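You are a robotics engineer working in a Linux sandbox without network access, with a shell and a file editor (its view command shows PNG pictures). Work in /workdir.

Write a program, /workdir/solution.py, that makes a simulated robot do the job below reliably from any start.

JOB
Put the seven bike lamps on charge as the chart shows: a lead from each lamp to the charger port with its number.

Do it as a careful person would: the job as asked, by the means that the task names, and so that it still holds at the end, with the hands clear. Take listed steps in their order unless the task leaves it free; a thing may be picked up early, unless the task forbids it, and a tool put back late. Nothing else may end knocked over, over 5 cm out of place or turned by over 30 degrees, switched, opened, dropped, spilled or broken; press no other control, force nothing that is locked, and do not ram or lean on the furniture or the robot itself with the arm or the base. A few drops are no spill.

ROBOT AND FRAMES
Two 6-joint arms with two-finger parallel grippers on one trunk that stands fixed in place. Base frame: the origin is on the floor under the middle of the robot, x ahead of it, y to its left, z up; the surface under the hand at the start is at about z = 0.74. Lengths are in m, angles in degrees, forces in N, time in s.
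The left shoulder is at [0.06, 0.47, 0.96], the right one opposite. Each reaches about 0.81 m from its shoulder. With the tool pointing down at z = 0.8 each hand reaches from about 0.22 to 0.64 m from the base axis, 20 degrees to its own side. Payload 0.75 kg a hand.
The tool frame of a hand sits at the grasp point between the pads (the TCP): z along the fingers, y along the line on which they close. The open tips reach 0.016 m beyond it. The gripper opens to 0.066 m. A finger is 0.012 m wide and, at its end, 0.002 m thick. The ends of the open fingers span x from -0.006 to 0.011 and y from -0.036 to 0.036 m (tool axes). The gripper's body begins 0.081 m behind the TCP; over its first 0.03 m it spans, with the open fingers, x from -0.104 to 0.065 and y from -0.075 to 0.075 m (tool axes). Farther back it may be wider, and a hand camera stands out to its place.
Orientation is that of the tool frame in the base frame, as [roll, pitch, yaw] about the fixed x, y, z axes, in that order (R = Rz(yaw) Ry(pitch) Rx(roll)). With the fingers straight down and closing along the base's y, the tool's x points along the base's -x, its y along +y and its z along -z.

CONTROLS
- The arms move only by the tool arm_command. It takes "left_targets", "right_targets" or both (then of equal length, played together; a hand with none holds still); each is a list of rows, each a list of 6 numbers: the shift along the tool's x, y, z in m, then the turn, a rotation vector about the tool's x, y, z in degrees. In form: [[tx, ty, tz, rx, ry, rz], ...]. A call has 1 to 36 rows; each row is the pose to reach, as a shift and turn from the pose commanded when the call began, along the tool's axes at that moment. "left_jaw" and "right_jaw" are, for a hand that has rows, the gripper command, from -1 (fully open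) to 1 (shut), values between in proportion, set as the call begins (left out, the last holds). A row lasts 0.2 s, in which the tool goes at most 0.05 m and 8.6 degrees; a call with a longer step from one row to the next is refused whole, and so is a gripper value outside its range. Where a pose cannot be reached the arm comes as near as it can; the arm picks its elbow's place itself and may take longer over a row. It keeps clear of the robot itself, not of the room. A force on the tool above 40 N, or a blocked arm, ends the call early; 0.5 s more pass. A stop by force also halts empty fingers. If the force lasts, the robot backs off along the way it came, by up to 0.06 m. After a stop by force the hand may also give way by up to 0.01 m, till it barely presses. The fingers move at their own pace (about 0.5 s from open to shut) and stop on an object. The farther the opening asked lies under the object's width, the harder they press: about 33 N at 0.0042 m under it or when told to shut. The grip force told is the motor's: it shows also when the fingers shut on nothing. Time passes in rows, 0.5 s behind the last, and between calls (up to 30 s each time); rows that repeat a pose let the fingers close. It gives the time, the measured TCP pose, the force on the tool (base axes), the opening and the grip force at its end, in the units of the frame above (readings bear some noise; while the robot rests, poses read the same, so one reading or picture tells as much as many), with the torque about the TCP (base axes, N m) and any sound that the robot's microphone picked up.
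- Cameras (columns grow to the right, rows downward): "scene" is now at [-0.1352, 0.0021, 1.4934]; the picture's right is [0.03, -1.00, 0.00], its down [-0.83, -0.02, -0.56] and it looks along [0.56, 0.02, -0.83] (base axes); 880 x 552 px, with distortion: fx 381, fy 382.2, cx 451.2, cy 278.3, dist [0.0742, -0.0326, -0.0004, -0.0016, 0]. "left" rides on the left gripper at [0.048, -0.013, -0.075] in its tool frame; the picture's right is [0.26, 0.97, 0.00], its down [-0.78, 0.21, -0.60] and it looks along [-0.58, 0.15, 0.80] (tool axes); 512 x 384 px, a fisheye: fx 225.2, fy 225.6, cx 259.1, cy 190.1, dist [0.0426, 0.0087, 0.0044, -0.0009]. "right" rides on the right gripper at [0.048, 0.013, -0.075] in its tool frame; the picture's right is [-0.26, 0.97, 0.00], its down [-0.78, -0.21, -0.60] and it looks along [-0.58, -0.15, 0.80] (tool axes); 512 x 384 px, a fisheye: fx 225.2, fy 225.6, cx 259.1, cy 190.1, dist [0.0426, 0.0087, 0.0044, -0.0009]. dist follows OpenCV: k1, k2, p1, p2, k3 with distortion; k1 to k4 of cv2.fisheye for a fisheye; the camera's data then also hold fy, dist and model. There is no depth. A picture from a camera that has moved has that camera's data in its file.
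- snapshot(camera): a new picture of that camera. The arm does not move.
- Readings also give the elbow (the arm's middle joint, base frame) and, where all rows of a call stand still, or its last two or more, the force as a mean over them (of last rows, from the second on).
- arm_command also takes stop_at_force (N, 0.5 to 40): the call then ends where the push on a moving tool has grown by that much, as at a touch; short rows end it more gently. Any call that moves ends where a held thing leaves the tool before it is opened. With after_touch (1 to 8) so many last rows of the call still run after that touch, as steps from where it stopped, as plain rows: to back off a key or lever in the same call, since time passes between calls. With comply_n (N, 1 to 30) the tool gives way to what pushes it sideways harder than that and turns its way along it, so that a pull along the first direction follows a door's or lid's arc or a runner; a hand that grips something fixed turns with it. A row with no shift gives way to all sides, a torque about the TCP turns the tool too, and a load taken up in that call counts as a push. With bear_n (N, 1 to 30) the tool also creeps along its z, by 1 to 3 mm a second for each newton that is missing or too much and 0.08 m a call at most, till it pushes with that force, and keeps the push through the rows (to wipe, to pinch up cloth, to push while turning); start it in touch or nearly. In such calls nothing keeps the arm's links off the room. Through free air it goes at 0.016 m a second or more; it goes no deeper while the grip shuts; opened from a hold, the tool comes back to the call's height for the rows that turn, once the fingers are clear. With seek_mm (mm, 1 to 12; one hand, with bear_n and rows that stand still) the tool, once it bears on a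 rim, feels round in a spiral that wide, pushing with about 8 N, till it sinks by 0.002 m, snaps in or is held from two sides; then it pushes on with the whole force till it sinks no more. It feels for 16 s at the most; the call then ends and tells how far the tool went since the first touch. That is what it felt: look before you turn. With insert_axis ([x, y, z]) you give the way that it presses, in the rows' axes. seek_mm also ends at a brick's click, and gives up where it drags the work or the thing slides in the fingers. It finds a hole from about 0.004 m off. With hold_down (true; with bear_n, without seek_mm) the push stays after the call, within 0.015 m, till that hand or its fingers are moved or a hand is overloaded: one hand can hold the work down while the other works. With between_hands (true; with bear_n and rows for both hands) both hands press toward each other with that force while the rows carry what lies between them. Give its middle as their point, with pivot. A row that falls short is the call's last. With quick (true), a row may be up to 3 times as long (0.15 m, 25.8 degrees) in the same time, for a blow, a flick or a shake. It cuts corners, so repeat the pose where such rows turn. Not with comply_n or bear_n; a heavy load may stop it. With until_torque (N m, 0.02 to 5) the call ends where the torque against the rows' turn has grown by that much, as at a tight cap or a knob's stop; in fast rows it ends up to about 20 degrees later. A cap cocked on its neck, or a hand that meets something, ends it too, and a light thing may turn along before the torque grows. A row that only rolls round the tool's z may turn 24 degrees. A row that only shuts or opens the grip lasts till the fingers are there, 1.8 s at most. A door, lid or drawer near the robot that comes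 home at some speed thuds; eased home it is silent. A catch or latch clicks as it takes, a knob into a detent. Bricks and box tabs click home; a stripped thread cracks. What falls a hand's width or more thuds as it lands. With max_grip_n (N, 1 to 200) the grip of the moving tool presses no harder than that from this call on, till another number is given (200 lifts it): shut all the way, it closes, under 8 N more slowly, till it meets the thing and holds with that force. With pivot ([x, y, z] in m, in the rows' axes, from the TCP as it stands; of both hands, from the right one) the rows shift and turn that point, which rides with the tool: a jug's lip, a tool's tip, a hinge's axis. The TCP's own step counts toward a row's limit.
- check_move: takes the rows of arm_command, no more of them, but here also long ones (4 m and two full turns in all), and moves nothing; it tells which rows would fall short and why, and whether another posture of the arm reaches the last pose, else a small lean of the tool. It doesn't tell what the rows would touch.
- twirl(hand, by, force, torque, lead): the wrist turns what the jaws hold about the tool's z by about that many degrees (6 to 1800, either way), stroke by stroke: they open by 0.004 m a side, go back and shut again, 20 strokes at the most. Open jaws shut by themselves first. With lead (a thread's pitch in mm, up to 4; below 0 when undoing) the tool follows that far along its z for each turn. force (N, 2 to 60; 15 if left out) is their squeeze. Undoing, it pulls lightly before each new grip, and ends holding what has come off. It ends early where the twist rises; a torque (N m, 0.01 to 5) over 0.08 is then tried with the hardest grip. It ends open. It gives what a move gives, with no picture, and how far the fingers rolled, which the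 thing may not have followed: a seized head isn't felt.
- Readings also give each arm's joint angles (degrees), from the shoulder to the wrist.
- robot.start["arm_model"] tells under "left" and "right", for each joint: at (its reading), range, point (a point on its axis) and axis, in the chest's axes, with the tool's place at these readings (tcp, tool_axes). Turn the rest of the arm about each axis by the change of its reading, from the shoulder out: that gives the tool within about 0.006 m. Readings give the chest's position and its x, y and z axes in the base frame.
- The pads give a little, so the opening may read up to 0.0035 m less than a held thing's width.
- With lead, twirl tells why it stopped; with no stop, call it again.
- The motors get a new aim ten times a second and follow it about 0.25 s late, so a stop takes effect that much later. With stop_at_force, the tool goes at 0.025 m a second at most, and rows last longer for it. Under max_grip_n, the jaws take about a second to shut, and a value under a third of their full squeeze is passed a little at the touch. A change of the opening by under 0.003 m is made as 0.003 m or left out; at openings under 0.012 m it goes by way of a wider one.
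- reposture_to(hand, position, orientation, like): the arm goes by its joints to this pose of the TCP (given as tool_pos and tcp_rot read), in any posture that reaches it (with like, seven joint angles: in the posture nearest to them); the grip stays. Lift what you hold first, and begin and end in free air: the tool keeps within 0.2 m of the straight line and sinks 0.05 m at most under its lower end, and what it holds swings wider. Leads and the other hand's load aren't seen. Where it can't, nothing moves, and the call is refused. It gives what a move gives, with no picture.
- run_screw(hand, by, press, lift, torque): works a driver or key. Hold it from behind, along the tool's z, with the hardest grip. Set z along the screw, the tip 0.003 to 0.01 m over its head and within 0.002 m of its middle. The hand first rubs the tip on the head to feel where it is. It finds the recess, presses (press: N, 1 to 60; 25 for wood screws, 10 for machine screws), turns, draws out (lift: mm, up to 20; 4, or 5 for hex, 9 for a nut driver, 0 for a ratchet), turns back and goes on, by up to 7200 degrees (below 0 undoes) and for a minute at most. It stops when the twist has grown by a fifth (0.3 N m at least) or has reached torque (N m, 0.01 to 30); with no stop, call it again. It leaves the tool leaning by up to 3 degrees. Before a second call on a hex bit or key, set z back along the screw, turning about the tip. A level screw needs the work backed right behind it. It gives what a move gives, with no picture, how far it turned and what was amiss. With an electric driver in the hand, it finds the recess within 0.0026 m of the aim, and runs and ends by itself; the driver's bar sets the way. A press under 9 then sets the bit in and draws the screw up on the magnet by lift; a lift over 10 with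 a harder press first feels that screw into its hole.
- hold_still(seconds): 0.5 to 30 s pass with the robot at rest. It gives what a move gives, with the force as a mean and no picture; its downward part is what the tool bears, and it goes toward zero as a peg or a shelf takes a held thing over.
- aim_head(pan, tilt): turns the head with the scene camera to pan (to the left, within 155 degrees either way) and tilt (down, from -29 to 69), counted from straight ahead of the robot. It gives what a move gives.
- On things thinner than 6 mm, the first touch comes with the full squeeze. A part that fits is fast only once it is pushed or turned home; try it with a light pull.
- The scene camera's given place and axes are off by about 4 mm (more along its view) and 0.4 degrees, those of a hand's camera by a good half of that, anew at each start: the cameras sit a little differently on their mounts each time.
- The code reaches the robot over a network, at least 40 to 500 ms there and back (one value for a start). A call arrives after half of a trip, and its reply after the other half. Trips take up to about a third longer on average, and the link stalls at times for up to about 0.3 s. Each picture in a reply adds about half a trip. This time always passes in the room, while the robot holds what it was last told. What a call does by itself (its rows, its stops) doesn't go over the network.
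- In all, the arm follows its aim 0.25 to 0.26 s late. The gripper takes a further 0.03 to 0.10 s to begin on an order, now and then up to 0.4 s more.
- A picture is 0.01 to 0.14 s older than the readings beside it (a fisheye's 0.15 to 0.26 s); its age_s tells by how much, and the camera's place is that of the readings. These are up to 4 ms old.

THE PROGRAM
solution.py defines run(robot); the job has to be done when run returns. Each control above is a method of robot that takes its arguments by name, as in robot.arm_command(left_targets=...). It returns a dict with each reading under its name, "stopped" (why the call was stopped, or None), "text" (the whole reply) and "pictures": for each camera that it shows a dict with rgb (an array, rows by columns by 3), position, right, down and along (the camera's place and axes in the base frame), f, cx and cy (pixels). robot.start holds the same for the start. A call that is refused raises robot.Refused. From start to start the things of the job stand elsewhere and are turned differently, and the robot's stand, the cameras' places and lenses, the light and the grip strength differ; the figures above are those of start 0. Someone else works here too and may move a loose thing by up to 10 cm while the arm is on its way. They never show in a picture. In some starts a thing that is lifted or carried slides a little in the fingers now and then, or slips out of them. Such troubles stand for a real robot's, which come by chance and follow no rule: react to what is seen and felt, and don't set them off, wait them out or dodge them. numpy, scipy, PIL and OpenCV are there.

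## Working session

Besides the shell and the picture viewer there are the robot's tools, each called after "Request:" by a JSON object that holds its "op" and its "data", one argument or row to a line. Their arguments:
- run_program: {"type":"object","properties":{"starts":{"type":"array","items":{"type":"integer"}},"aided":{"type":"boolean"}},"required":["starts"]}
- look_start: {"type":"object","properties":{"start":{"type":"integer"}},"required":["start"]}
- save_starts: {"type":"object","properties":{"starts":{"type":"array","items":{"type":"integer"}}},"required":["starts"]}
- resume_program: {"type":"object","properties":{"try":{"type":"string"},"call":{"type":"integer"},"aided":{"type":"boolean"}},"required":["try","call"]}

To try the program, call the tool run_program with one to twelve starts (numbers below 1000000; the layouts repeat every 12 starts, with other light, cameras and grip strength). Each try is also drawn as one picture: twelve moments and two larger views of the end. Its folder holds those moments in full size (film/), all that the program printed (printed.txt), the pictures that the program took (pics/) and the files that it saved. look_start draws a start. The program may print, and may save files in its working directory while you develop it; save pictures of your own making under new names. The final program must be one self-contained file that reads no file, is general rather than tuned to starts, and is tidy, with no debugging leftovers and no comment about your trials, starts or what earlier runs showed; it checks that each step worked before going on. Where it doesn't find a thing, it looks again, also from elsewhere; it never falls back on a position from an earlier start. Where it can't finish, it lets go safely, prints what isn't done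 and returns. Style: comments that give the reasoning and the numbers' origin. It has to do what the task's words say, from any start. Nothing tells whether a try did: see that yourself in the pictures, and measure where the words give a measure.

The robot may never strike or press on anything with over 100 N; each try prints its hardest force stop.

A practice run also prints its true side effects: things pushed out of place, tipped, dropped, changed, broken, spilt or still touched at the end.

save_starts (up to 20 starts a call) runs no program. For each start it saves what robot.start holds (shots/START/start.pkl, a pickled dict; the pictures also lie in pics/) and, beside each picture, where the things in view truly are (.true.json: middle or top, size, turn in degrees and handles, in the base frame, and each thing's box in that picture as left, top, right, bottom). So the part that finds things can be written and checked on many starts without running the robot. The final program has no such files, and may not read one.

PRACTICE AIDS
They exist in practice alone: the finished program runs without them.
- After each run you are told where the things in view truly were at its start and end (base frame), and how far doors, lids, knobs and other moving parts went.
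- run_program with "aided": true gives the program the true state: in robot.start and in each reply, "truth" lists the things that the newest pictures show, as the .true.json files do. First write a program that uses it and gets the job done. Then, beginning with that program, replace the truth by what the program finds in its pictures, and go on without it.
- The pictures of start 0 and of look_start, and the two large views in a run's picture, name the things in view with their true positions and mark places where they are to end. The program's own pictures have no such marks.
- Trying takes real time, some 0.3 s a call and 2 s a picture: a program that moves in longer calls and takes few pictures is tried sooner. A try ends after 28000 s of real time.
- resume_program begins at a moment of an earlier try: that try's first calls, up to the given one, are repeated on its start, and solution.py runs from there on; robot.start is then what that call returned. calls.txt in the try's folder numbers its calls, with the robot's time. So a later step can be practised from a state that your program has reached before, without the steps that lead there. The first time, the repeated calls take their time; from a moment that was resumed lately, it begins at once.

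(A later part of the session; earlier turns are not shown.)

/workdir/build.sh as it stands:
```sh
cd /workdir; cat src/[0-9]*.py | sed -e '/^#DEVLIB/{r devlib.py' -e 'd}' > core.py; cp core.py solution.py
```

```bash
cd /workdir && cat src/8_job.py
```

```text
# ---------------------------------------------------------------- the job
class GiveUp(Exception):
    """A step cannot be done as things lie."""

class Interrupted(Exception):
    """A plug has come out again, so the plan has to be made anew."""

HOIST = 0.43
SWINGS = (0, 35, -35, 70, -70)
PATIENCE = 2800
Grip = collections.namedtuple('Grip', 'toe opening lean backward')
Sitting = collections.namedtuple('Sitting', 'out middle')

def grip_pose(p, heading, grip):
    """The tool's pose with the fingers' heels level with the underside of a plug whose middle is over `p`."""
    R = attitude(wrap(heading + 180 * grip.backward), grip.lean)
    toe = p + heading_vector(heading) * grip.toe
    return np.r_[(toe - R @ TOE)[:2], p[2] - (R @ HEEL)[2]], R

def tip_of(plug, held):
    return held[0] + held[1] @ plug.kind.tip

def on_table(place):
    return np.array([place[0], place[1], TABLE])

def cheapest(spots, otherwise, *further):
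    """The best of (cost, place) `spots` when the `further` costs of a place are added, which are slow to reckon."""
    best = np.inf, otherwise
    for cost, place in sorted(spots, key=lambda spot: spot[0]):
        for more in further:
            cost += more(place) if cost < best[0] else 0
        if cost < best[0]:
            best = cost, place
    log('spot', '%.1f' % best[0], best[1] * [1e3, 1e3, 1])  #DEV
    return best[1]

def landing(plug, place):
    """For a hoisted lead laid down with this plug at `place`: where its other plug comes to lie, and the point for it to hang from."""
    aside = -0.05 if plug is plug.lead.plugs[0] else 0.05
    return place * [1, 1, 0] + [-0.03, aside, 0], np.array([place[0] + 0.025, place[1] + 1.25 * aside, TABLE + HOIST])

def tail_of(R, heading):
    """The point (tool axes) from which the cable hangs down, for a plug gripped at this heading with the tool's attitude R."""
    return R.T @ heading_vector(heading) * -0.045

class Job:
    def __init__(self, robot):
        self.robot = robot
        self.hands = left, right = Hand(robot, 'left'), Hand(robot, 'right')
        self.leads, self.ports, self.refuted = [], None, []
        X, Y = np.meshgrid(np.arange(0.2, 0.6, 2 * MM), np.arange(-0.5, 0.62, 2 * MM), indexing='ij')
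        self.floor, self.busy = np.stack([X, Y, np.full_like(X, TABLE + 2 * MM)], -1), np.full(X.shape, 0.08, np.float32)

    # ---- looking
    def plugs(self):
        return [plug for lead in self.leads for plug in lead.plugs]

    def seated(self):
        return [plug for plug in self.plugs() if plug.seated]

    def loose_leads(self):
        return [lead for lead in self.leads if not lead.ends_in()]

    def seat(self, socket):
        """The pose of a plug's middle when it is home."""
        return self.station.world(MARKS[socket] - [BODY / 2 + 0.5 * MM, 0, 0]), self.station.R

    def use(self, hand):
        for other in self.hands:
            if other is not hand:
                other.park()
        return hand

    def look(self, hand, skip=(), least=1):
        return hand.look(self.station, [plug.socket for plug in self.seated()] + list(skip), least)

    def find_station(self):
        for hand in self.hands:
            hand.park()
        for tilt in (None, 48, 62):
            if tilt:
                self.robot.aim_head(pan=0, tilt=tilt)
            self.station, score = find_station(Camera(self.robot.snapshot(camera='scene')['pictures']['scene']))
            log('station', self.station.origin * 1000, self.station.heading, score)  #DEV
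            if score > 6:
                self.numbers = Numbers(self.station)
                return
        raise GiveUp('the charger and the lamps were not found')

    def calibrate(self, hand):
        """Learn this arm's errors from close views of the charger's and the lamps' marks."""
        self.use(hand)
        hand.model.see_fingers(Camera(self.robot.start['pictures'][hand.side]), self.robot.start[hand.side + '_finger_gap'])
        views = [(-0.05, 0.11, 0.115, -10, 40), (-0.055, 0.02, 0.085, -10, 42), (-0.03, 0.25, 0.13, 0, 12), (-0.07, 0.07, 0.12, -15, 38)]
        marks = 0
        for number, (x, y, z, heading, lean) in enumerate(views + views):
            hand.move((self.station.world([x, hand.sign * y, z]), attitude(self.station.heading + hand.sign * heading, lean)), gap=OPEN)
            self.numbers.see(self.look(hand, least=2 if marks else 9))
            marks += len(hand.marks)
            log('calibrate', hand.side, len(hand.marks))  #DEV
            if number >= 2 and marks >= 28:
                return
        raise GiveUp(f'the {hand.side} hand could not make out the charger')

    def from_above(self, x, y, height):
        """A picture with the table's point (x, y) in the band that the fingers leave open."""
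        def views(hand):
            for lean, aside in itertools.product((0, 6, 12, 18), np.arange(0, 0.3, 0.03)):
                R = attitude(-15 * hand.sign, lean)
                eye = np.array([x - (height + 0.075) * np.tan(np.radians(6.5 + lean)), y + hand.sign * aside, TABLE + height + 0.075])
                pose = eye - R @ hand.model.mount_p, R
                yield hand.strain(*pose) + lean / 10 + aside / 0.04 + 2.5 * hand.parked, hand, pose
        _, hand, pose = min((view for hand in self.hands for view in views(hand)), key=lambda view: view[0])
        self.use(hand).move(pose, gap=OPEN)
        return self.look(hand)

    def look_down(self, x, y, height=0.19):
        """A picture from above, and the loose plugs in it."""
        camera = self.from_above(x, y, height)
        self.numbers.see(camera)
        near = np.linalg.norm((self.floor - camera.p)[..., :2], axis=-1) < height + 0.075
        self.busy = np.where(near & (camera.sample(self.floor, camera.clear) > 0.99), camera.sample(self.floor, clutter(camera)), self.busy)
        free = copy.copy(camera)
        for plug in self.seated():
            free.clear = free.clear * (1 - cover(camera, plug.kind.solids[:1], *self.seat(plug.socket), 1))
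        found = find_plugs(free, self.station)
        log('view', '%.3f %.3f' % (x, y), ' '.join('%s(%.0f,%.0f,%.0f)%.2f' % (k.name[0] + k.name[-1], p[0] * 1e3, p[1] * 1e3, p[2], c) for k, p, c in found if c > 0.6))  #DEV
        return free, found

    def sweep(self):
        """Viewpoints that between them show all of the table in front of the station."""
        x, y = self.station.origin[:2]
        return [(x - back, y + side * aside, height) for back, height, asides in ((0.15, 0.19, (0.07, 0.21, 0.35)), (0.07, 0.13, (0.05, 0.15, 0.25, 0.35)), (0.24, 0.19, (0.1, 0.3)))
                for side in (1, -1) for aside in asides]

    def survey(self):
        found = []
        for hand, asides in zip(self.hands[::-1], ((-0.29, -0.19, -0.06), (0.33, 0.21, 0.07))):
            self.calibrate(hand)
            for aside in asides:
                found += self.look_down(*self.station.world([-0.085, aside, 0])[:2])[1]
        for view in self.sweep():
            if pair_up(distinct(found))[1]:
                break
            found += self.look_down(*view)[1]
        self.leads = pair_up(distinct(found))[0]
        for height in (0.15, 0.19):
            for lamp in self.numbers.read()[1]:
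                self.look_down(*self.station.world(LAMPS[lamp] - [0.06, 0, 0])[:2], height)
        self.ports, doubtful = self.numbers.read()
        log('ports', self.ports + 1, 'leads', [(p.kind.name, p.place[:2] * 1000) for p in self.plugs()])  #DEV
        if doubtful:
            raise GiveUp("the lamps' numbers could not be read")

    def locate(self, plug, everywhere=False):
        """Find a plug afresh, with all those of its kind that it could be taken for. Gives whether it was found."""
        self.heed_pops()
        loose = [other for other in self.plugs() if not other.seated]
        x, y = min(plug.place[0], self.station.origin[0] - 0.06), plug.place[1]
        views = [(x, y, 0.19), (x - 0.07, y, 0.19), (x, y + 0.09, 0.14), (x, y - 0.09, 0.14)]
        if everywhere:
            views += sorted(self.sweep(), key=lambda view: np.hypot(view[0] - x, view[1] - y))
        found, cameras = [], []
        for number, view in enumerate(views):
            camera, more = self.look_down(*view)
            if plug.adrift and plug.kind.on_edge:
                more += [sighting(camera, plug.kind, one.place, True) for one in distinct(more) if one.kind.white == plug.kind.white]
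            found, cameras = found + more, cameras + [camera]
            matched = identify(loose, found, cameras, self.refuted)
            now = matched[plug].place if plug in matched else plug.place
            wanted = [other for other in loose if other.kind is plug.kind and min(distance(other.place, now), distance(other.place, plug.place)) < 0.17]
            if distance(now, plug.place) > 0.12 and not all(other in matched for other in wanted):
                del matched[plug]
            credits = {other: matched[other].credit if other in matched else 0 for other in wanted}
            if min(credits.values()) > (0.68 if number < 1 else 0.6) or (number >= 3 and credits[plug] > 0.55):
                break
        for other, (_, place, credit) in matched.items():
            if other is plug or (credit > (0.55 if other in wanted else 0.68) and (in_view(cameras, other) or apart(place, other.place) < 0.12)):
                if apart(place, other.place) > 0.006: log('   moved', other.kind.name, other.place * [1e3, 1e3, 1], place * [1e3, 1e3, 1], '%.2f' % credit)  #DEV
                other.place, other.adrift = place, 0.04 if other.adrift and credit < 0.68 else 0
        if plug not in matched: log('   NOT FOUND', plug.kind.name, plug.place * [1e3, 1e3, 1])  #DEV
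        return plug in matched

    # ---- taking hold
    def blocked(self, p, R, opening):
        """Whether the gripper, coming down to this pose, would meet the station or a plug that is in it."""
        corners = [np.vstack([a, (a[:, None] + a[None]).reshape(-1, 3) / 2]) for a in finger_solids(opening)]
        x, y, z = self.station.local(p + np.vstack(corners + [CASING]) @ R.T).T
        hit = (x > -3 * MM) & (z < 0.085)
        for plug in self.seated():
            hit |= (x > -0.042) & (np.abs(y - MARKS[plug.socket, 1]) < 0.011) & (z < MARKS[plug.socket, 2] + 0.008)
        return hit.any()

    def holding(self, socket, lean):
        """About the tool's pose when it holds a plug home in this socket."""
        p, _ = self.seat(socket)
        return grip_pose(p - 5 * MM * UP, self.station.heading, Grip(7 * MM, 0, lean, False))

    def hand_for(self, socket):
        return min(self.hands, key=lambda hand: min(hand.strain(*self.holding(socket, lean)) for lean in (14, 20, 26)))

    def lean_for(self, hand, kind, place, socket):
        """The cost and the lean of the best grip that serves both to take a plug from `place` and to put it in."""
        def cost(lean):
            opening = kind.width + 9 * MM
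            p, R = grip_pose(on_table(place), place[2], Grip(5 * MM, opening, lean, False))
            total = ((lean - 16) / 9) ** 2 + 0.6 * hand.strain(p, R) + hand.strain(*self.holding(socket, lean))
            return total if np.isinf(total) or not self.blocked(p, R, opening) else np.inf
        return min((cost(lean), lean) for lean in range(12, 29, 2))

    def hover(self, hand, plug, grip):
        """Look at a plug from just over it. Gives the picture, or None if the plug is no longer there."""
        p, R = grip_pose(on_table(plug.place), plug.place[2], grip)
        back = R[:, 0] * [1, 1, 0]
        self.use(hand).move((p + 0.085 * UP + 0.025 * back, R), (p + 0.03 * UP + 0.004 * back, R), gap=plug.kind.width + 14 * MM)
        camera = self.look(hand)
        place, match = max((fit_lying(camera, plug.kind, plug.place, (s * MM, s * MM, 2 * s), 9) for s in (1.5, 3.5)), key=lambda fit: fit[1])
        x = np.r_[place, 0, 0]
        if match < 0.65:
            tilted, better = fit_resting(camera, plug.kind, plug.place)
            x, match = (tilted, better) if better > max(match + 0.08, 0.62) else (x, match)
        log('hover', hand.side, plug.kind.name, grip, 'match %.2f' % match, (x[:3] - plug.place) * [1e3, 1e3, 1], 'at', x[:3] * [1e3, 1e3, 1], x[3:], hand.marks)  #DEV
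        if match > 0.5:
            plug.place, plug.pitch = x[:3], x[3]
            return camera
        self.refute(plug)
        self.rise(hand)

    def refute(self, plug):
        """The plug is not where it seemed to be: it may be anywhere now, and what looks like it there counts for less."""
        self.refuted.append((plug.kind, plug.place))
        plug.adrift = 0.1

    def clearest(self, camera, plug, grips):
        """Of `grips` (best first) the one whose fingers come down clear of cables, and how much is still in their way."""
        p, R = lying(plug.kind, plug.place)
        others = clutter(camera, cover(camera, plug.kind.solids + [plug.kind.nose, drum((-29, 5), (-42, 9))], p, R, 3))
        def in_the_way(grip):
            along = grip.toe + np.arange(-1, 15) * MM * (1 if grip.backward else -1)
            across = np.arange(2 * MM, grip.opening / 2 + 3.5 * MM, MM)
            spots = np.array(list(itertools.product(along, np.r_[across, -across], (2 * MM, 6 * MM)))) - [0, 0, plug.kind.height / 2]
            if self.blocked(*grip_pose(on_table(plug.place), plug.place[2], grip), grip.opening):
                return np.inf
            return camera.sample((p + spots @ R.T)[None], others).sum() / (2 if grip.toe > -0.02 else 1)
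        amounts = np.array([in_the_way(grip) for grip in grips])
        best = np.argmin(np.maximum(amounts, 3) + 0.4 * np.arange(len(grips)))
        log('   clear', amounts, grips[best])  #DEV
        return grips[best], amounts[best]

    def take(self, hand, plug, grip):
        """Grip a plug. Gives its pose in tool axes, or None, with the hand raised again, if the fingers missed it."""
        kind = plug.kind
        p, R = grip_pose(on_table(plug.place), plug.place[2], grip)
        for aside in (0, 8 * MM, 16 * MM):
            opening, down = min(grip.opening + 2 * aside, OPEN), p + aside * np.sign(R[0, 1]) * R[:, 1]
            hand.move((down + 0.014 * UP, R), gap=opening, step=0.01)
            hand.move((down - 3 * MM * UP, R), step=0.005, free=False)
            if not (hand.fell_short and p[0] < 0.3):
                break
        hand.grip(0.0)
        hand.snapped = plug.snapped = False
        (at, axes), gap = hand.pose(), hand.gap()
        log('take', 'off', R.T @ (at - p) * 1000, 'dz %.1f' % ((at - p)[2] * 1000), 'gap %.1f' % (gap * 1000))  #DEV
        mistaken = MATE[kind].fits(gap) and grip.toe > -BODY / 2
        if mistaken or not 1.5 * MM < gap < kind.width + 3.5 * MM:
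            for _ in range(3 if mistaken else 1):
                self.refute(plug)
            self.let_go(hand, opening)
            return None
        height = (at + axes @ HEEL)[2] - TABLE
        middle = resting(kind, [*plug.place, plug.pitch, 0])[0]
        held = axes.T @ (middle - at + UP * (height if height < 2 * MM else 0)) * [1, 0, 1]
< truncated lines 273-579 >
...g that is in its socket, grip it as it sits there. Gives its pose in tool axes."""
        middle = (sitting.middle if sitting else self.seat(plug.socket)[0] - 4 * MM * self.station.inward) - lower * UP
        p, R = grip_pose(middle - UP * (plug.kind.height / 2 + 1.5 * MM), self.station.heading, grip)
        hand.snapped = False
        hand.move((p + 0.014 * UP, R), gap=plug.kind.width + 10.5 * MM, step=0.01)
        hand.move((p, R), step=0.004, free=False)
        hand.grip(0.0)
        p, R = hand.pose()
        log('  regrip gap %.1f' % (hand.gap() * 1000), R.T @ (middle - p) * 1000)  #DEV
        return R.T @ (middle - p) * [1, 0, 1], R.T @ self.station.R

    def finish(self, hand, plug, grip):
        """From just over a plug left in its socket: see that it is home, else grip it afresh, free of any cant, and push."""
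        lower = 0
        for pushes in range(4):
            camera = self.look(hand, skip=[plug.socket])
            sitting = self.sitting(camera, plug)
            if sitting:
                plug.seated = sitting.out < (2.5 if hand.snapped else 1.8 if plug.snapped else 1 if pushes else -np.inf) * MM
            elif self.empty(camera, plug.socket):
                break
            else:
                plug.seated = plug.snapped and (hand.snapped or pushes > 0)
            if plug.seated:
                break
            held = self.regrip(hand, plug, grip, sitting, lower)
            if hand.gap() < plug.kind.height - 2 * MM:
                lower += 6 * MM
            elif not hand.snapped:
                if pushes < 3 and not lower:
                    self.push_home(hand, plug, held)
                if lower or pushes == 3 or not (hand.snapped or self.sticks(hand, plug, held)):
                    self.withdraw(hand, plug, held)
                    self.back_out(hand, plug, grip)
                    return
            self.release(hand, plug)
            if lower > (12 * MM if sitting else 0):
                break
        self.rise(hand)

    def over_socket(self, plug):
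        """Bring a hand just over a plug that was put in. Gives the hand and the grip for it."""
        hand = self.use(self.hand_for(plug.socket))
        lean = min((14, 20, 26), key=lambda lean: hand.strain(*self.holding(plug.socket, lean)))
        p, R = self.holding(plug.socket, lean)
        hand.move((p + 0.09 * UP, R), (p + 0.04 * UP, R), gap=plug.kind.width + 7 * MM)
        hand.snapped = False
        return hand, Grip(7 * MM, plug.kind.width + 7 * MM, lean, False)

    def revisit(self, plug):
        plug.seated, plug.adrift = False, 0.1
        hand, grip = self.over_socket(plug)
        self.finish(hand, plug, grip)

    def back_out(self, hand, plug, grip):
        plug.seated = plug.snapped = False
        plug.place, plug.adrift = np.r_[hand.pose()[0][:2], self.station.heading], 0.1
        self.lay_down(hand, plug, grip, whole=not plug.partner.seated)

    def may_restart(self, lead):
        """Whether a lead that is half in can be lifted off again: not if a later one lies on it, unless nothing else helps."""
        on_top = all(other.layer <= lead.layer for other in self.leads if other.ends_in() and other.white == lead.white)
        return lead.ends_in() == 1 and lead.restarts < 2 + lead.setbacks // 4 and (on_top or lead.setbacks > 1)

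    def restart(self, lead):
        """Take the seated end of a lead out again and lay all of it out afresh. Hanging, it loses any twist,
        and a seated plug can be gripped with no other cable near."""
        log('RESTART', lead.plugs[0].kind.name)  #DEV
        lead.restarts += 1
        plug = next(plug for plug in lead.plugs if plug.seated)
        hand, grip = self.over_socket(plug)
        held = self.regrip(hand, plug, grip, self.sitting(self.look(hand, skip=[plug.socket]), plug))
        if hand.gap() > plug.kind.height - 2 * MM and self.withdraw(hand, plug, held):
            self.back_out(hand, plug, grip)
        else:
            self.release(hand, plug)
            self.revisit(plug)

    def find(self, plug):
        """Gives the plug if it is found, else its loose other end, by which it can be drawn out from where it hides."""
        if self.locate(plug, everywhere=plug.partner.seated):
            return plug
        plug.adrift = 0.2
        if not plug.partner.seated and self.locate(plug.partner, everywhere=True):
            return plug.partner
        raise GiveUp(f'a {plug.kind.name} plug was not found again')

    def late(self):
        return max(hand.reply['time'] for hand in self.hands) > PATIENCE

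    def span(self, lead):
        return [self.seat(plug.socket)[0][1] for plug in lead.plugs]

    def make_room(self, lead):
        """Move aside the loose leads that this one would come to lie on."""
        face = self.station.origin[0]
        for other in sorted(self.loose_leads(), key=lambda other: -other.white - other.places()[0][1]):
            waits = other.white and not lead.white
            span = [y for black in self.leads if not black.white for y in self.span(black)] if waits else self.span(lead)
            if other is lead or max(covered(point, span, face) for point in strands(other.places(), 0.08)) < 0.008:
                continue
            y = np.mean(other.places(), 0)[1]
            stray = waits and y > min(span) + 0.08
            wish = max(span) + 0.135 if stray else max(span) + 0.06 if y > np.mean(span) else min(span) - 0.06
            log('ROOM', other.plugs[0].kind.name, 'stray' if stray else '', wish, [place * [1e3, 1e3, 1] for place in other.places()])  #DEV
            for _ in range(3):
                if self.shift(self.find(other.plugs[0]), True, wish):
                    break

    def lay_ready(self, lead):
        """Lay a loose lead out afresh if it lies where its plugs cannot be taken for their sockets, or a white one with its ends crossed.
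        Then draw back the plug that is to go in second if the cable would swing it under a seated one."""
        wide, end = lead.plugs
        for _ in range(3):
            hidden = any(self.find(plug) is not plug for plug in lead.plugs if plug is wide or plug.adrift > 0.04)
            awkward = max(self.lean_for(self.hand_for(plug.socket), plug.kind, plug.place, plug.socket)[0] for plug in lead.plugs) > 12
            crossed = lead.white and heading_vector((wide.place[2] + end.place[2]) / 2 + 90)[:2] @ (wide.place - end.place)[:2] < 0.005
            log('ready?', wide.kind.name, [place * [1e3, 1e3, 1] for place in lead.places()], hidden, awkward, crossed)  #DEV
            if not (hidden or awkward or crossed):
                break
            self.shift(wide, True)
        first = self.first_end(lead)
        second, way = first.partner, self.seat(first.socket)[0][1] - first.place[1]
        if any(distance(second.place, other.place) < 0.062 and way * (other.place[1] - second.place[1]) > 0 for other in self.seated()):
            log('NUDGE')  #DEV
            self.shift(second, False)

    def connect(self, plug):
        kind, lead, hand = plug.kind, plug.lead, self.hand_for(plug.socket)
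        patience = plug.topples + 2
        for attempt in range(8):
            log('== connect', kind.name, 'socket', plug.socket, 'attempt', attempt, 't', max(h.reply['time'] for h in self.hands), 'real', dev.real())  #DEV
            if dev.real() > LIMIT: raise dev.Stop()  #DEV
            if self.late() or plug.topples > patience or attempt > 4 and self.may_restart(lead):
                break
            whole, found = not plug.partner.seated, self.find(plug)
            cost, lean = self.lean_for(hand, kind, plug.place, plug.socket)
            log('lean', cost, lean)  #DEV
            if cost > 12 or found is not plug:
                self.shift(plug, whole)
                continue
            toe = 8 * MM - 0.025 * np.tan(np.radians(max(19 - lean, 0)))
            grips = [Grip(toe - back * MM, kind.width + more * MM, lean, False) for back in (0, 3, 6) for more in (14, 9, 5)]
            camera = self.hover(hand, plug, grips[0])
            if camera is None:
                continue
            grip, in_the_way = self.clearest(camera, plug, grips)
            if in_the_way > 15 and (attempt % 3 < 2 or np.isinf(in_the_way)):
                self.shift(plug, whole)
                continue
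            held = self.take(hand, plug, grip)
            if held is None:
                plug.misses += 1
                if plug.misses % 2 == 0:
                    self.shift(plug, whole)
            elif not kind.fits(hand.gap()):
                rolled = kind.on_edge and (kind.on_edge.fits(hand.gap()) or attempt > 0)
                if whole and attempt % 2 == 0 or rolled and self.may_restart(lead):
                    self.let_go(hand, grip.opening)
                    if not whole:
                        raise GiveUp(f'a {kind.name} plug does not lie flat')
                    plug.misses += 2
                    self.shift(plug, whole)
                else:
                    self.lay_down(hand, plug, grip, whole)
            else:
                lead.layer = lead.layer if plug.partner.seated else 1 + max(other.layer for other in self.leads)
                if self.insert(hand, plug, held):
                    self.release(hand, plug)
                    self.finish(hand, plug, grip)
                else:
                    may_stick = hand.gap() < kind.width - 4 * MM and self.miss(hand.pose(), plug, held)[0] < 0.04
                    self.back_out(hand, plug, grip)
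                    if may_stick:
                        self.revisit(plug)
            if plug.seated:
                self.robot.snapshot(camera='scene')  #DEV
                return
        raise GiveUp(f'a {kind.name} plug would not go in')

    def check(self):
        """Look over all the plugs that were put in, and go back to any that does not plainly sit home. Gives whether all stay in."""
        log('CHECK')  #DEV
        for hand in self.hands:
            hand.popped = False
        due = sorted(self.seated(), key=lambda plug: plug.place[1])
        doubtful = []
        while due:
            x, y = due[0].place[:2]
            camera = self.from_above(x - 0.02, y + 0.033, 0.13)
            while due and due[0].place[1] < y + 0.07:
                plug = due.pop(0)
                sitting = self.sitting(camera, plug)
                if not sitting or sitting.out > 2.2 * MM:
                    doubtful.append(plug)
        for plug in doubtful:
            log('DOUBTFUL', plug.kind.name, plug.socket)  #DEV
            self.revisit(plug)
        return all(plug.seated for plug in doubtful) and not any(hand.popped for hand in self.hands)

    def heed_pops(self):
        """A plug that is heard to come out is looked for at once, before it can be taken for another."""
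        if any(hand.popped for hand in self.hands) and not self.check():
            raise Interrupted

    def next_lead(self):
        """Share the lamps out among the leads not yet begun, and give the lead to take now: first those half in, the lowest first,
        then the black ones. One that has met with many setbacks waits for the others."""
        queue = sorted((lead for lead in self.leads if lead.ends_in()), key=lambda lead: lead.layer)
        taken = [lead.plugs[1].socket - 7 for lead in queue]
        for white, lamps in ((False, range(4)), (True, range(4, 7))):
            spans = {lamp: (self.seat(self.ports[lamp])[0][1], self.seat(7 + lamp)[0][1]) for lamp in lamps if lamp not in taken}
            for lead, lamp in plan([lead for lead in self.loose_leads() if lead.white == white], spans, self.station.origin[0]):
                lead.plugs[0].socket, lead.plugs[1].socket = self.ports[lamp], 7 + lamp
                queue.append(lead)
        log('plan', [('bw'[lead.white], round(float(lead.places()[0][1]), 2), int(lead.plugs[0].socket) + 1) for lead in queue if lead.ends_in() < 2])  #DEV
        return min((lead for lead in queue if lead.ends_in() < 2 and lead.setbacks < 12), key=lambda lead: lead.setbacks // 4, default=None)

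    def first_end(self, lead):
        """The end to put in now. A black lead that had to be begun again starts with its flat plug, as the round one may roll as it likes."""
        risks = snags(lead.places(), self.span(lead), lead.white, self.station.origin[0])
        risks[1] += 0.3 + 3 * (lead.restarts and not lead.white)
        return min(lead.plugs, key=lambda plug: np.inf if plug.seated else risks[lead.plugs.index(plug)])

    def advance(self, lead):
        """Put in one more end of this lead. What fails is tried again as things then lie."""
        for step in (self.make_room, self.lay_ready) if not lead.ends_in() else ():
            try:
                step(lead)
            except GiveUp as reason:
                print('Going on, though', reason)
        try:
            self.connect(self.first_end(lead))
        except GiveUp as reason:
            print('Setback:', reason)
            log('SETBACK', reason)  #DEV
            self.refuted = []
            if self.may_restart(lead) and not self.late():
                self.restart(lead)
            lead.setbacks += 1

    def work(self):
        self.find_station()
        self.survey()
        while not self.late():
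            with contextlib.suppress(Interrupted):
                lead = self.next_lead()
                if lead:
                    self.advance(lead)
                elif self.check():
                    return

    def leave(self):
        """Put down whatever a hand still holds, and draw both hands clear."""
        for hand in self.hands:
            if hand.shut:
                p, R = hand.pose()
                clear = np.array([min(p[0], self.station.origin[0] - 0.07), p[1], p[2]])
                if not hand.snapped:
                    hand.move((clear, R), (np.r_[clear[:2], TABLE + 0.018], R), step=0.01, free=False)
                self.let_go(hand, min(hand.gap() + 8 * MM, OPEN))
            hand.park()

    def report(self):
        done = {lead.plugs[0].socket + 1 for lead in self.leads if lead.ends_in() == 2}
        left = [str(number) for number in range(1, 8) if number not in done]
        print(f'Not done: lamp {", ".join(left)} not on charge.' if left else 'All seven lamps are on charge.')

def run(robot):
    robot = dev.begin(robot)  #DEV
    job = Job(robot)
    try:
        job.work()
    except dev.Stop: print('time cap')  #DEV
    except Exception as reason:
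        print('Stopped:', reason)
        import traceback; log(traceback.format_exc()); print(traceback.format_exc()[-600:])  #DEV
    job.leave()
    job.report()
    print('sim', int(max(h.reply['time'] for h in job.hands)), VAR, 'real', dev.real())  #DEV
    log('END', len(job.seated()), 'sim', int(max(h.reply['time'] for h in job.hands)), 'real', dev.real())  #DEV
    robot.snapshot(camera='scene')  #DEV
```

```bash
cd /workdir && sed -n 270,582p src/8_job.py
```

```text
        height = (at + axes @ HEEL)[2] - TABLE
        middle = resting(kind, [*plug.place, plug.pitch, 0])[0]
        held = axes.T @ (middle - at + UP * (height if height < 2 * MM else 0)) * [1, 0, 1]
        lean = np.degrees(np.arctan2(axes[2, 0], axes[2, 2])) % 360 - 180
        plug.partner.adrift = plug.adrift = 0.1
        plug.misses = 0
        return held, attitude(0, lean).T @ turn('z', 180 * grip.backward) @ turn('y', plug.pitch)

    def route(self, hand, plug, goal):
        """The way for a plug just gripped: back from under any cable on its nose, up, and across to behind the pose `goal`."""
        (p, R), (to, R_to) = hand.pose(), goal
        back, high = -heading_vector(plug.place[2]), TABLE + np.clip(0.06 + 0.4 * distance(to, p), 0.09, 0.15)
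        return [(p + 0.012 * UP + 0.02 * back, R), (np.r_[(p + 0.025 * back)[:2], high], R), (np.array([to[0] - 0.025, to[1], high]), R_to)]

    def hoist(self, hand, plug, place, goal):
        """Lift a loose lead till all of it hangs free, take it across, and lower it so that its bend falls backward.
        Gives whether it came along all the way."""
        (p, R), (to, R_to), over = hand.pose(), goal, landing(plug, place)[1]
        tail = tail_of(R, plug.place[2])
        if not self.carry(hand, plug, [(p + 0.012 * UP - 0.02 * heading_vector(plug.place[2]), R)]):
            return False
        top = np.array([np.clip(p[0] - 0.05, 0.29, self.station.origin[0] - 0.12), hand.sign * max(hand.sign * p[1], -0.02), over[2]])
        end = to + R_to @ tail
        down = [np.array([over[0] - 0.13, (over[1] + end[1]) / 2, TABLE + 0.18]), end + [-0.03, 0, 0.07], end + 0.02 * UP]
        for less in (0, 0.06, 0.12, 0.2):
            legs = hand.easy_way([[top - less * UP], [over - less * UP], down], R_to, tail)
            log('HOIST', plug.kind.name, less, bool(legs))  #DEV
            if legs:
                return all(self.carry(hand, plug, leg, gently=True) for leg in legs)
        return self.carry(hand, plug, self.route(hand, plug, goal) + [(to + 0.02 * UP, R_to)])

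    def carry(self, hand, plug, poses, gently=False):
        """Gives whether the plug came along all the way."""
        arrived = hand.glide(poses) if gently else hand.move(*poses, step=0.03)
        plug.place = np.r_[hand.pose()[0][:2], plug.place[2]]
        return arrived and hand.gap() > 1.5 * MM

    def rise(self, hand):
        p, R = hand.pose()
        hand.move((np.r_[p[:2], max(p[2], TABLE + 0.10)], R))

    def let_go(self, hand, opening):
        hand.grip(opening)
        p, R = hand.pose()
        hand.move((p - 0.03 * R[:, 2], R), (np.r_[(p - 0.03 * R[:, 2])[:2], max(p[2] + 0.03, TABLE + 0.10)], R))

    def crowding(self, moving):
        """Gives the cost of a place for one of the `moving` plugs: for what lies in the fingers' way there, and for its twins and seated plugs near by."""
        busy, others = self.busy.copy(), [plug for plug in self.plugs() if not plug.seated and plug not in moving]
        for plug in moving + others:
            near = np.linalg.norm(self.floor[..., :2] - plug.place[:2], axis=-1) < 0.022
            busy[near] = 0.4 * busy[near] if plug in moving else 1
        crowd = cv2.blur(busy, (17, 23)) + cv2.blur(busy, (31, 41))
        def cost(plug, place):
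            i, j = np.round((place[:2] - self.floor[0, 0, :2]) / (2 * MM)).astype(int)
            twins = sum(60 * max(0.07 - distance(place, other.place), 0) for other in others if other.kind is plug.kind)
            return 25 * crowd[i, j] + twins + 30 * max(0.1 - min((distance(place, other.place) for other in self.seated()), default=1), 0)
        return cost

    def awkwardness(self, plug, place):
        """How hard it would be to take a plug for its socket from `place`, where it may well settle a little turned."""
        taker = self.hand_for(plug.socket)
        return sum(0.9 * min(self.lean_for(taker, plug.kind, place + [0.01, 0, swing], plug.socket)[0], 25) for swing in (25, -25))

    def spot_for_plug(self, hand, plug, grip, stretch):
        """A clear place for a plug whose other end stays where it is; `stretch` asks for a far one, which draws a twist out of the cable."""
        crowding, anchor, spots = self.crowding([plug]), plug.partner.place, []
        for x, y in itertools.product(self.station.origin[0] - np.arange(0.08, 0.23, 0.012), np.arange(-0.40, 0.545, 0.012)):
            step, length = distance((x, y), plug.place), distance((x, y), anchor)
            cost = crowding(plug, np.array([x, y])) + 8 * step + 100 * max(0.03 - step, 0) + 60 * max(length - 0.28, 0) + 40 * stretch * max(0.26 - length, 0)
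            taut, away = np.clip((length - 0.24) / 0.1, 0, 1), np.degrees(np.arctan2(y - anchor[1], x - anchor[0]))
            spots += [(cost + abs(swing) / 12 + taut * max(abs(wrap(away - swing)) - 55, 0) / 7, np.array([x, y, swing])) for swing in SWINGS]
        return cheapest(spots, plug.place, lambda place: 0.5 * hand.strain(*grip_pose(on_table(place), place[2], grip)), lambda place: self.awkwardness(plug, place))

    def spot_for_lead(self, hand, plug, grip, wish):
        """A clear place for the held plug of a loose lead: its middle at the y `wish`, or without one where it can best be plugged in from."""
        lead, partner, face = plug.lead, plug.partner, self.station.origin[0]
        crowding, spots = self.crowding([plug, partner]), []
        others = [other for other in self.loose_leads() if other is not lead]
        for x, y in itertools.product(face - np.array([0.08, 0.10, 0.12]), np.arange(-0.36, 0.55, 0.012)):
            place = np.array([x, y, 0])
            places = [place if end is plug else landing(plug, place)[0] for end in lead.plugs]
            cost = sum(map(crowding, lead.plugs, places)) + 2 * sum(overlap(places, other) for other in others)
            if wish is None:
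                cost += 4 * distance(place, plug.place) + min(snags(places, self.span(lead), lead.white, face)) \
                    + 30 * sum(max(abs(seat - there[1]) - 0.3, 0) for seat, there in zip(self.span(lead), places))
            else:
                beyond = (np.mean(places, 0)[1] - wish) * np.sign(wish - np.mean(lead.places(), 0)[1])
                cost += max(30 * beyond, -150 * beyond)
            spots += [(cost + abs(swing) / 8, place + [0, 0, swing]) for swing in SWINGS]
        def laying(place):
            return 0.5 * hand.strain(*grip_pose(on_table(place), place[2], grip))
        def reaching(place):
            R = grip_pose(place, place[2], grip)[1]
            return min(10, *(0.5 * hand.strain(*pose) for pose in slanted(landing(plug, place)[1], R, tail_of(R, place[2]))))
        def taking(place):
            return 0 if wish is not None else self.awkwardness(plug, place) + self.awkwardness(partner, landing(plug, place)[0])
        return cheapest(spots, plug.place, laying, reaching, taking)

    def topple(self, hand, plug):
        """Tip over a flat plug that stands on its edge between the fingers. The finger rises as it pushes, as the plug's side has to."""
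        kind, (p, R) = plug.kind, hand.pose()
        plug.topples += 1
        aside, start = R[:, 1] * (-1) ** plug.topples, np.r_[p[:2], TABLE - (R @ HEEL)[2] + kind.width / 2]
        hand.grip(kind.height + 10 * MM)
        hand.move((start, R), step=0.004)
        hand.move(*((start + (across * aside + up * UP) * MM, R) for across, up in ((4, 0), (11, 5.5), (25, 5.5))), step=0.003, free=False)
        log('   tip', plug.topples, (hand.pose()[0] - start) * 1000)  #DEV
        self.rise(hand)

    def lay_down(self, hand, plug, grip, whole, wish=None):
        """Set the held plug down at a free spot, alone or with its `whole` lead; if it snags on the way there, under the hand."""
        kind, partner = plug.kind, plug.partner
        on_edge = kind.on_edge and grip.toe > -BODY / 2 and kind.on_edge.fits(hand.gap())
        crossed = [other for other in self.loose_leads() if whole and other is not plug.lead and overlap(plug.lead.places(), other)]
        if hand.gap() > 1.5 * MM:
            place = self.spot_for_lead(hand, plug, grip, wish) if whole else self.spot_for_plug(hand, plug, grip, bool(on_edge))
            p, R = grip_pose(on_table(place), place[2], grip)
            if self.hoist(hand, plug, place, (p, R)) if whole else self.carry(hand, plug, self.route(hand, plug, (p, R)) + [(p + 0.02 * UP, R)]):
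                plug.place, plug.adrift = place, 0.04
                if whole:
                    partner.place, partner.adrift = landing(plug, place)[0], 0.05
            else:
                at, R = hand.pose()
                p = np.array([min(at[0], self.station.origin[0] - 0.07), at[1], p[2]])
                if whole and at[2] > TABLE + HOIST - 0.1:
                    partner.place = plug.place
            if hand.gap() > 1.5 * MM:
                hand.move((p + MM * UP, R), step=0.006, free=False)
        if on_edge and hand.gap() > 1.5 * MM:
            self.topple(hand, plug)
        else:
            self.let_go(hand, min(max(hand.gap(), kind.height) + 8 * MM, OPEN))
        self.robot.snapshot(camera='scene')  #DEV
        self.refuted = [(kind, place) for kind, place in self.refuted if min(distance(place, end) for end in plug.lead.places()) > 0.04]
        disturbed = [end for other in crossed for end in other.plugs]
        for end in disturbed:
            end.adrift = 0.08
        for end in disturbed:
            if end.adrift > 0.04:
                self.locate(end)

    def shift(self, plug, whole, wish=None):
        """Move a plug that is out of its hand's reach, hemmed in or under a cable: alone, or its `whole` lead by the end that is
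        the easier to take. The wide end is better for that, as the other slips more easily from under a lead. Gives whether it was gripped."""
        lead, options = plug.lead, []
        log('-- shift', [end.kind.name for end in (lead.plugs if whole else [plug])], wish, 't', max(h.reply['time'] for h in self.hands))  #DEV
        for end, hand, lean, backward in itertools.product(lead.plugs if whole else [plug], self.hands, (10, 18, 26, 34), (False, True)):
            for toe in (5 * MM, -14 * MM, -35 * MM):
                grip = Grip(toe - 10 * MM * backward, end.kind.width + 9 * MM, lean, backward)
                p, R = grip_pose(on_table(end.place), end.place[2], grip)
                if not self.blocked(p, R, grip.opening):
                    there = 0 if wish is None else min(hand.strain(*grip_pose(on_table((p[0], wish)), self.station.heading, grip)), 10)
                    unsure = 4 * end.misses + 100 * end.adrift + 3 * (end is lead.plugs[1])
                    options.append((hand.strain(p, R) + there + ((lean - 22) / 12) ** 2 + 6 * backward + (5 * MM - toe) / (8 * MM) + unsure, end, hand, grip))
        cost, plug, hand, grip = min(options, key=lambda option: option[0], default=(np.inf, plug, None, None))
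        if np.isinf(cost):
            raise GiveUp(f'a {plug.kind.name} plug lies out of reach')
        goal = np.clip(self.station.origin[1], *sorted(self.span(lead))) if wish is None else wish
        if whole and abs(goal - plug.place[1]) > 0.15:
            self.look_down(self.station.origin[0] - 0.13, goal)
        camera = self.hover(hand, plug, grip)
        if camera is None:
            return False
        toes = np.roll([5, 11, -1, 16, -14, -24, -35], -plug.misses)
        grips = [grip._replace(toe=(toe - 10 * grip.backward) * MM, opening=plug.kind.width + more * MM) for toe in toes for more in (14, 9, 5)]
        grip, in_the_way = self.clearest(camera, plug, grips)
        if in_the_way > 25 and (self.may_restart(lead) or whole and not plug.partner.misses):
            self.rise(hand)
            if not whole:
                raise GiveUp(f'a {plug.kind.name} plug is hemmed in')
        elif self.take(hand, plug, grip) is not None:
            self.lay_down(hand, plug, grip, whole, wish)
            return True
        plug.misses += 1
        return False

    # ---- plugging in
    def sight(self, hand, plug, held):
        """Where the plug sits in the fingers now, or None if it has left them. Black on black shows nothing new."""
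        if hand.gap() < plug.kind.width - 4 * MM:
            return None
        camera = self.look(hand, skip=[plug.socket] if self.miss(hand.pose(), plug, held)[0] < 0.016 else []).placed(*hand.model.mount())
        fit = fit_held(camera, plug.kind, held, [1.2, 0.3, 0.5, 2.5, 0.7])
        for spread, least in (([3, 0.3, 1.5, 7, 1], 0.6), ([6, 0.3, 3, 15, 1], 0.69)):
            if fit[1] < 0.68:
                wider = fit_held(camera, plug.kind, held, spread)
                fit = wider if wider[1] > (0.5 if fit[1] < 0.35 else max(fit[1] + 0.06, least)) else fit
        held = fit[0] if fit[1] > 0.5 else held
        log('  see', self.miss(hand.pose(), plug, held) * 1000, hand.marks, 't', hand.reply['time'])  #DEV
        return held

    def miss(self, pose, plug, held):
        """From the plug's tip to the socket's mouth, in the station's axes, with the tool at `pose`."""
        return MARKS[plug.socket] - self.station.local(pose[0] + pose[1] @ tip_of(plug, held))

    def facing(self, plug, held, offset, pitch=0, yaw=0):
        """The tool's pose with the plug square to the station, its tip at `offset` (station's axes) from the socket."""
        R = self.station.R @ turn('y', pitch) @ turn('z', yaw) @ held[1].T
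        return self.station.world(MARKS[plug.socket] + offset) - R @ tip_of(plug, held), R

    def offer(self, hand, plug, held, aim):
        """Bring the tip from the standoff to `aim`. Gives the plug's pose in the fingers, or None if it has left them."""
        def creep(back, gain):
            miss = self.miss(hand.pose(), plug, held) + aim
            hand.creep(self.station.R @ np.r_[miss[0] - back, gain * miss[1:]])
        hand.move(self.facing(plug, held, aim + [-0.034, 0, 0.004]), self.facing(plug, held, aim + [-0.022, 0, 0]), step=0.01)
        held = self.sight(hand, plug, held)
        if held is None or np.isinf(hand.strain(*self.facing(plug, held, aim))):
            return None
        hand.move(self.facing(plug, held, aim + [-0.011, 0, 0]), step=0.003)
        creep(4 * MM, 0.8)
        creep(0, 0.6)
        held = self.sight(hand, plug, held)
        if held is not None and np.abs(self.miss(hand.pose(), plug, held) + aim).max() > 1.5 * MM:
            creep(0, 0.8)
            log('   again', self.miss(hand.pose(), plug, held) * 1000)  #DEV
        return held

    def push_home(self, hand, plug, held):
        """Drive the plug in along the socket's axis, wobbling it about its tip so that it cannot jam, harder while it goes on in line."""
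        miss = self.miss(hand.pose(), plug, held)
        aside, level = np.clip(-miss[1:], -0.7 * MM, 0.7 * MM)
        up = level
        for force, wobble in ((11, 2), (14, 2), (17, 3), (20, 3), (23, 4), (26, 3)):
            depth = min(-miss[0], plug.kind.tongue + 2 * MM)
            steps = [(self.facing(plug, held, [depth, aside, up]), force * share) for share in (0.4, 0.7)]
            for share in np.arange(1, 8) / 7:
                pitch, yaw = wobble * np.sin(2 * np.pi * share), 0.75 * wobble * np.cos(2 * np.pi * share)
                steps.append((self.facing(plug, held, [depth + 2.5 * MM * share, aside, up], pitch, yaw), force))
            hand.press(tip_of(plug, held), self.station.inward, steps + [(self.facing(plug, held, [depth + 2.5 * MM, aside, up]), force)])
            miss = self.miss(hand.pose(), plug, held)
            log('  DRIVE', force, 'snap' if hand.snapped else 'no', miss * 1000, hand.reply[hand.side + '_wrist_force'], 'up %.1f' % (up * 1000))  #DEV
            if hand.snapped or (force > 11 and miss[0] > -3 * MM) or np.abs(miss[1:]).max() > 4 * MM:
                break
            up = np.clip(up + 0.8 * (miss[2] + level), -3 * MM, 4 * MM)
        if not hand.reply['stopped']:
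            hand.press(tip_of(plug, held), self.station.inward, [(hand.pose(), 0)] * 3)

    def sticks(self, hand, plug, held):
        """Whether a plug that has not snapped home is in far enough to stay when let go."""
        depth, aside, up = -self.miss(hand.pose(), plug, held)
        return depth > (4 if plug.socket < 7 else 5.5) * MM and abs(aside) < 1.5 * MM and abs(up) < 6 * MM

    def withdraw(self, hand, plug, held):
        """Draw the tip clear of the socket, pulling harder only while it sticks. Gives whether it is out and still held."""
        popped = hand.popped
        for force in (1, 6, 12, 18, 24, 30, 36):
            if self.miss(hand.pose(), plug, held)[0] > 3 * MM:
                break
            p, R = hand.pose()
            hand.press(tip_of(plug, held), -self.station.inward, [((p - k * 8 * MM * self.station.inward, R), k * force) for k in (0.25, 0.5, 0.75, 1, 1)])
            log('  pull', force, self.miss(hand.pose(), plug, held) * 1000)  #DEV
        heard, hand.popped = hand.popped, popped
        return hand.gap() > plug.kind.height - 2 * MM and (heard or self.miss(hand.pose(), plug, held)[0] > 3 * MM)

    def insert(self, hand, plug, held):
        """Carry the held plug to its socket and put it in. Gives whether it sits deep enough to be let go."""
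        inward, standoff = self.station.inward, self.facing(plug, held, [-0.045, 0, 0.014])
        if not self.carry(hand, plug, self.route(hand, plug, standoff) + [standoff]):
            return False
        ways = [(False, 1.2 if plug.kind is ROUND else 1.7, 0.5), (True, 2.3, 0.3), (False, 0.7, 1.2), (True, 1.5, -0.6)]
        for seek, aside, up in [ways[k] for k in (1, 0, 3, 2)] if plug.kind is ROUND else ways:
            held = self.offer(hand, plug, held, np.array([-2, hand.sign * aside, up]) * MM)
            if held is None:
                return False
            t0 = hand.reply['time']  #DEV
            miss = self.miss(hand.bear(inward, 14, seek_mm=3) if seek else hand.bear(inward, 6, rows=9), plug, held)
            log('  SEEK' if seek else '  PROBE', 'snap' if hand.snapped else 'no', miss * 1000, '%.1fs' % (hand.reply['time'] - t0))  #DEV
            if not hand.snapped and abs(miss[1]) < 1.5 * MM and (miss[0] < -2.3 * MM or plug.kind is not ROUND and abs(miss[2]) < 1.9 * MM):
                held = self.sight(hand, plug, held) if seek else held
                if held is None:
                    return False
                self.push_home(hand, plug, held)
            if hand.snapped:
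                return True
            held = self.sight(hand, plug, held)
            if held is None:
                return False
            if self.sticks(hand, plug, held):
                return True
            self.withdraw(hand, plug, held)
        return False

    def sitting(self, camera, plug):
        """How far the plug's farther corner stands out of its socket, and where its middle is; None if the picture does not show it there."""
        def pose(x):
            R = self.station.R @ turn('y', x[3]) @ turn('z', x[4])
            return self.station.world(MARKS[plug.socket] + [0, x[1] * MM, x[2] * MM]) - R[:, 0] * (BODY / 2 + x[0] * MM), R
        fits = [fit_plug(camera, plug.kind, pose, [out, 0, 0, -1, yaw], [1.8, 1, 0.3, 1.5, 2.5], 10) for out, yaw in ((1, 0), (4.5, 0), (3.5, 9), (3.5, -9))]
        x, match = max(fits, key=lambda fit: fit[1] - 0.004 * abs(fit[0][4]))
        log('  sitting', plug.kind.name, plug.socket, 'match %.2f' % match, x)  #DEV
        return Sitting(x[0] * MM + 0.015 * np.radians(max(abs(x[4]) - 2, 0)), pose(x)[0]) if match > 0.5 else None

    def empty(self, camera, socket):
        """Whether the picture shows the socket's bare mouth."""
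        marks = dark_marks(camera, self.station, 0.006)
        near = np.linalg.norm(marks[:, :2] - camera.project(self.station.world(MARKS[socket])), axis=1) < 4
        return bool((near & (marks[:, 2] > 0.7 * MARK_SIZE[socket, 0])).any())

    def release(self, hand, plug):
        """Let go of a plug that is in its socket and lift the fingers straight off it."""
        hand.grip(plug.kind.width + 7 * MM)
        p, R = hand.pose()
        hand.move((p + 0.02 * UP - 0.002 * self.station.inward, R), (p + 0.04 * UP, R), step=0.012)
        plug.place = np.r_[self.seat(plug.socket)[0][:2], self.station.heading]
        plug.snapped |= hand.snapped

    def regrip(self, hand, plug, grip, sitting, lower=0):
        """From just over a plug that is in its socket, grip it as it sits there. Gives its pose in tool axes."""
        middle = (sitting.middle if sitting else self.seat(plug.socket)[0] - 4 * MM * self.station.inward) - lower * UP
        p, R = grip_pose(middle - UP * (plug.kind.height / 2 + 1.5 * MM), self.station.heading, grip)
        hand.snapped = False
```

```bash
cd /workdir && sh build.sh; grep -c DATA runs/025_start*/log.txt; grep -h STOP runs/025_start*/log.txt | head -30; grep DATA runs/025_start102/log.txt | sed -n '14,20p' | cut -c1-1500
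```

```text
runs/025_start102/log.txt:67
runs/025_start103/log.txt:70
runs/025_start104/log.txt:67
runs/025_start105/log.txt:70
runs/025_start106/log.txt:64
runs/025_start107/log.txt:72
runs/025_start108/log.txt:65
runs/025_start109/log.txt:67
runs/025_start110/log.txt:73
runs/025_start111/log.txt:70
runs/025_start112/log.txt:70
runs/025_start113/log.txt:66
 265    STOP left stopped in row 1 (left hand): the force on the tool passed its limit at 40 N (the readings are from after the 
  45    STOP left stopped in row 12 (left hand): the held thing left the tool; the commanded pose is now the measured one
 229    STOP left stopped in row 5 (left hand): the force on the tool passed its limit at 40 N (the readings are from after the 
  43    STOP left stopped in row 1 (left hand): the force on the tool passed its limit at 40 N (the readings are from after the 
  56    STOP left stopped in row 1 (left hand): the force on the tool passed its limit at 40 N (the readings are from after the 
 113    STOP left stopped in row 1 (left hand): the force on the tool passed its limit at 40 N (the readings are from after the 
 105    STOP left stopped in row 1 (left hand): the force on the tool passed its limit at 40 N (the readings are from after the 
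 169    STOP left stopped in row 1 (left hand): the force on the tool passed its limit at 40 N (the readings are from after the 
 230    STOP left stopped in row 1 (left hand): the force on the tool passed its limit at 40 N (the readings are from after the 
  27    STOP left stopped in row 1 (left hand): the force on the tool passed its limit at 40 N (the readings are from after the 
  86    STOP left stopped in row 1 (left hand): the force on the tool passed its limit at 40 N (the readings are from after the 
 173    STOP left stopped in row 1 (left hand): the force on the tool passed its limit at 40 N (the readings are from after the 
  61 DATA {"what": "hang", "t": 102.9, "tail": [0.4352, 0.3866, 1.2042], "truth": {"wide": {"name": "wide flat plug", "centre": [0.461, 0.415, 1.218], "size": [0.018, 0.01, 0.045], "yaw": -44.0, "tilt": 122, "foot_top_z": [1.202, 1.234]}, "lead": {"name": "white charging lead", "centre": [0.439, 0.381, 1.023], "corners": [[0.454, 0.377, 0.867], [0.449, 0.402, 1.207], [0.421, 0.384, 1.013], [0.421, 0.383, 1.005]], "top_z": 1.207}, "small": {"name": "small flat plug", "centre": [0.445, 0.379, 0.815], "size": [0.013, 0.009, 0.042], "yaw": 169.0, "tilt": 14, "foot_top_z": [0.792, 0.837]}}}
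  65 DATA {"what": "lay", "name": "wide", "gap": 0.0169, "state": "flat", "flipped": false, "natural": -1, "side": -1, "favour": 45, "roll": 0, "heap": false, "place": [0.41, 0.445, 0.0], "slants": [[45, 36], [45, 24], [45, 12], [45, 0], [45, 0], [30, 0], [15, 0], [0, 0], [0, 0], [0, 0]]}
  68 DATA {"what": "lies", "truth": {"wide": {"name": "wide flat plug", "centre": [0.404, 0.441, 0.747], "size": [0.018, 0.01, 0.045], "yaw": -96.0, "tilt": 83, "foot_top_z": [0.739, 0.754]}, "lead": {"name": "white charging lead", "centre": [0.298, 0.385, 0.743], "corners": [[0.392, 0.383, 0.744], [0.383, 0.443, 0.749], [0.222, 0.377, 0.742], [0.236, 0.34, 0.742]], "top_z": 0.75}, "small": {"name": "small flat plug", "centre": [0.411, 0.379, 0.744], "size": [0.013, 0.009, 0.042], "yaw": -102.0, "tilt": 90, "foot_top_z": [0.74, 0.749]}}, "seen": {"wide": [0.4062, 0.4429, -7.7568], "small": [0.416, 0.3807, -11.6724]}}
  77 DATA {"what": "hang", "t": 135.6, "tail": [0.3755, 0.3857, 1.2027], "truth": {"wide": {"name": "wide flat plug", "centre": [0.403, 0.414, 1.219], "size": [0.018, 0.01, 0.045], "yaw": -44.0, "tilt": 124, "foot_top_z": [1.202, 1.235]}, "lead": {"name": "white charging lead", "centre": [0.379, 0.387, 1.022], "corners": [[0.391, 0.402, 1.207], [0.362, 0.389, 1.004], [0.362, 0.389, 1.004], [0.389, 0.38, 1.124]], "top_z": 1.207}, "small": {"name": "small flat plug", "centre": [0.38, 0.391, 0.814], "size": [0.013, 0.009, 0.042], "yaw": 169.0, "tilt": 16, "foot_top_z": [0.791, 0.836]}}}
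  81 DATA {"what": "lay", "name": "wide", "gap": 0.0169, "state": "flat", "flipped": false, "natural": -1, "side": -1, "favour": 45, "roll": 0, "heap": true, "place": [0.41, 0.445, 0.0], "slants": [[45, 36], [45, 24], [45, 12], [45, 0], [30, 0], [15, 0], [0, 0], [0, 0], [0, 0]]}
  84 DATA {"what": "lies", "truth": {"wide": {"name": "wide flat plug", "centre": [0.407, 0.44, 0.747], "size": [0.018, 0.01, 0.045], "yaw": -90.0, "tilt": 83, "foot_top_z": [0.739, 0.754]}, "lead": {"name": "white charging lead", "centre": [0.306, 0.362, 0.743], "corners": [[0.392, 0.368, 0.744], [0.387, 0.44, 0.749], [0.234, 0.348, 0.742], [0.256, 0.307, 0.742]], "top_z": 0.75}, "small": {"name": "small flat plug", "centre": [0.411, 0.372, 0.744], "size": [0.013, 0.009, 0.042], "yaw": -80.0, "tilt": 90, "foot_top_z": [0.74, 0.749]}}, "seen": {"wide": [0.4096, 0.4429, -0.6269], "small": [0.4159, 0.3746, 9.5704]}}
  93 DATA {"what": "hang", "t": 167.1, "tail": [0.4356, 0.3877, 1.2017], "truth": {"wide": {"name": "wide flat plug", "centre": [0.466, 0.355, 1.209], "size": [0.018, 0.01, 0.045], "yaw": -134.0, "tilt": 107, "foot_top_z": [1.197, 1.22]}, "lead": {"name": "white charging lead", "centre": [0.417, 0.388, 1.023], "corners": [[0.452, 0.368, 1.202], [0.417, 0.406, 1.005], [0.4, 0.386, 0.834], [0.452, 0.368, 1.202]], "top_z": 1.202}, "small": {"name": "small flat plug", "centre": [0.4, 0.391, 0.815], "size": [0.013, 0.009, 0.042], "yaw": 81.0, "tilt": 16, "foot_top_z": [0.793, 0.838]}}}
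```

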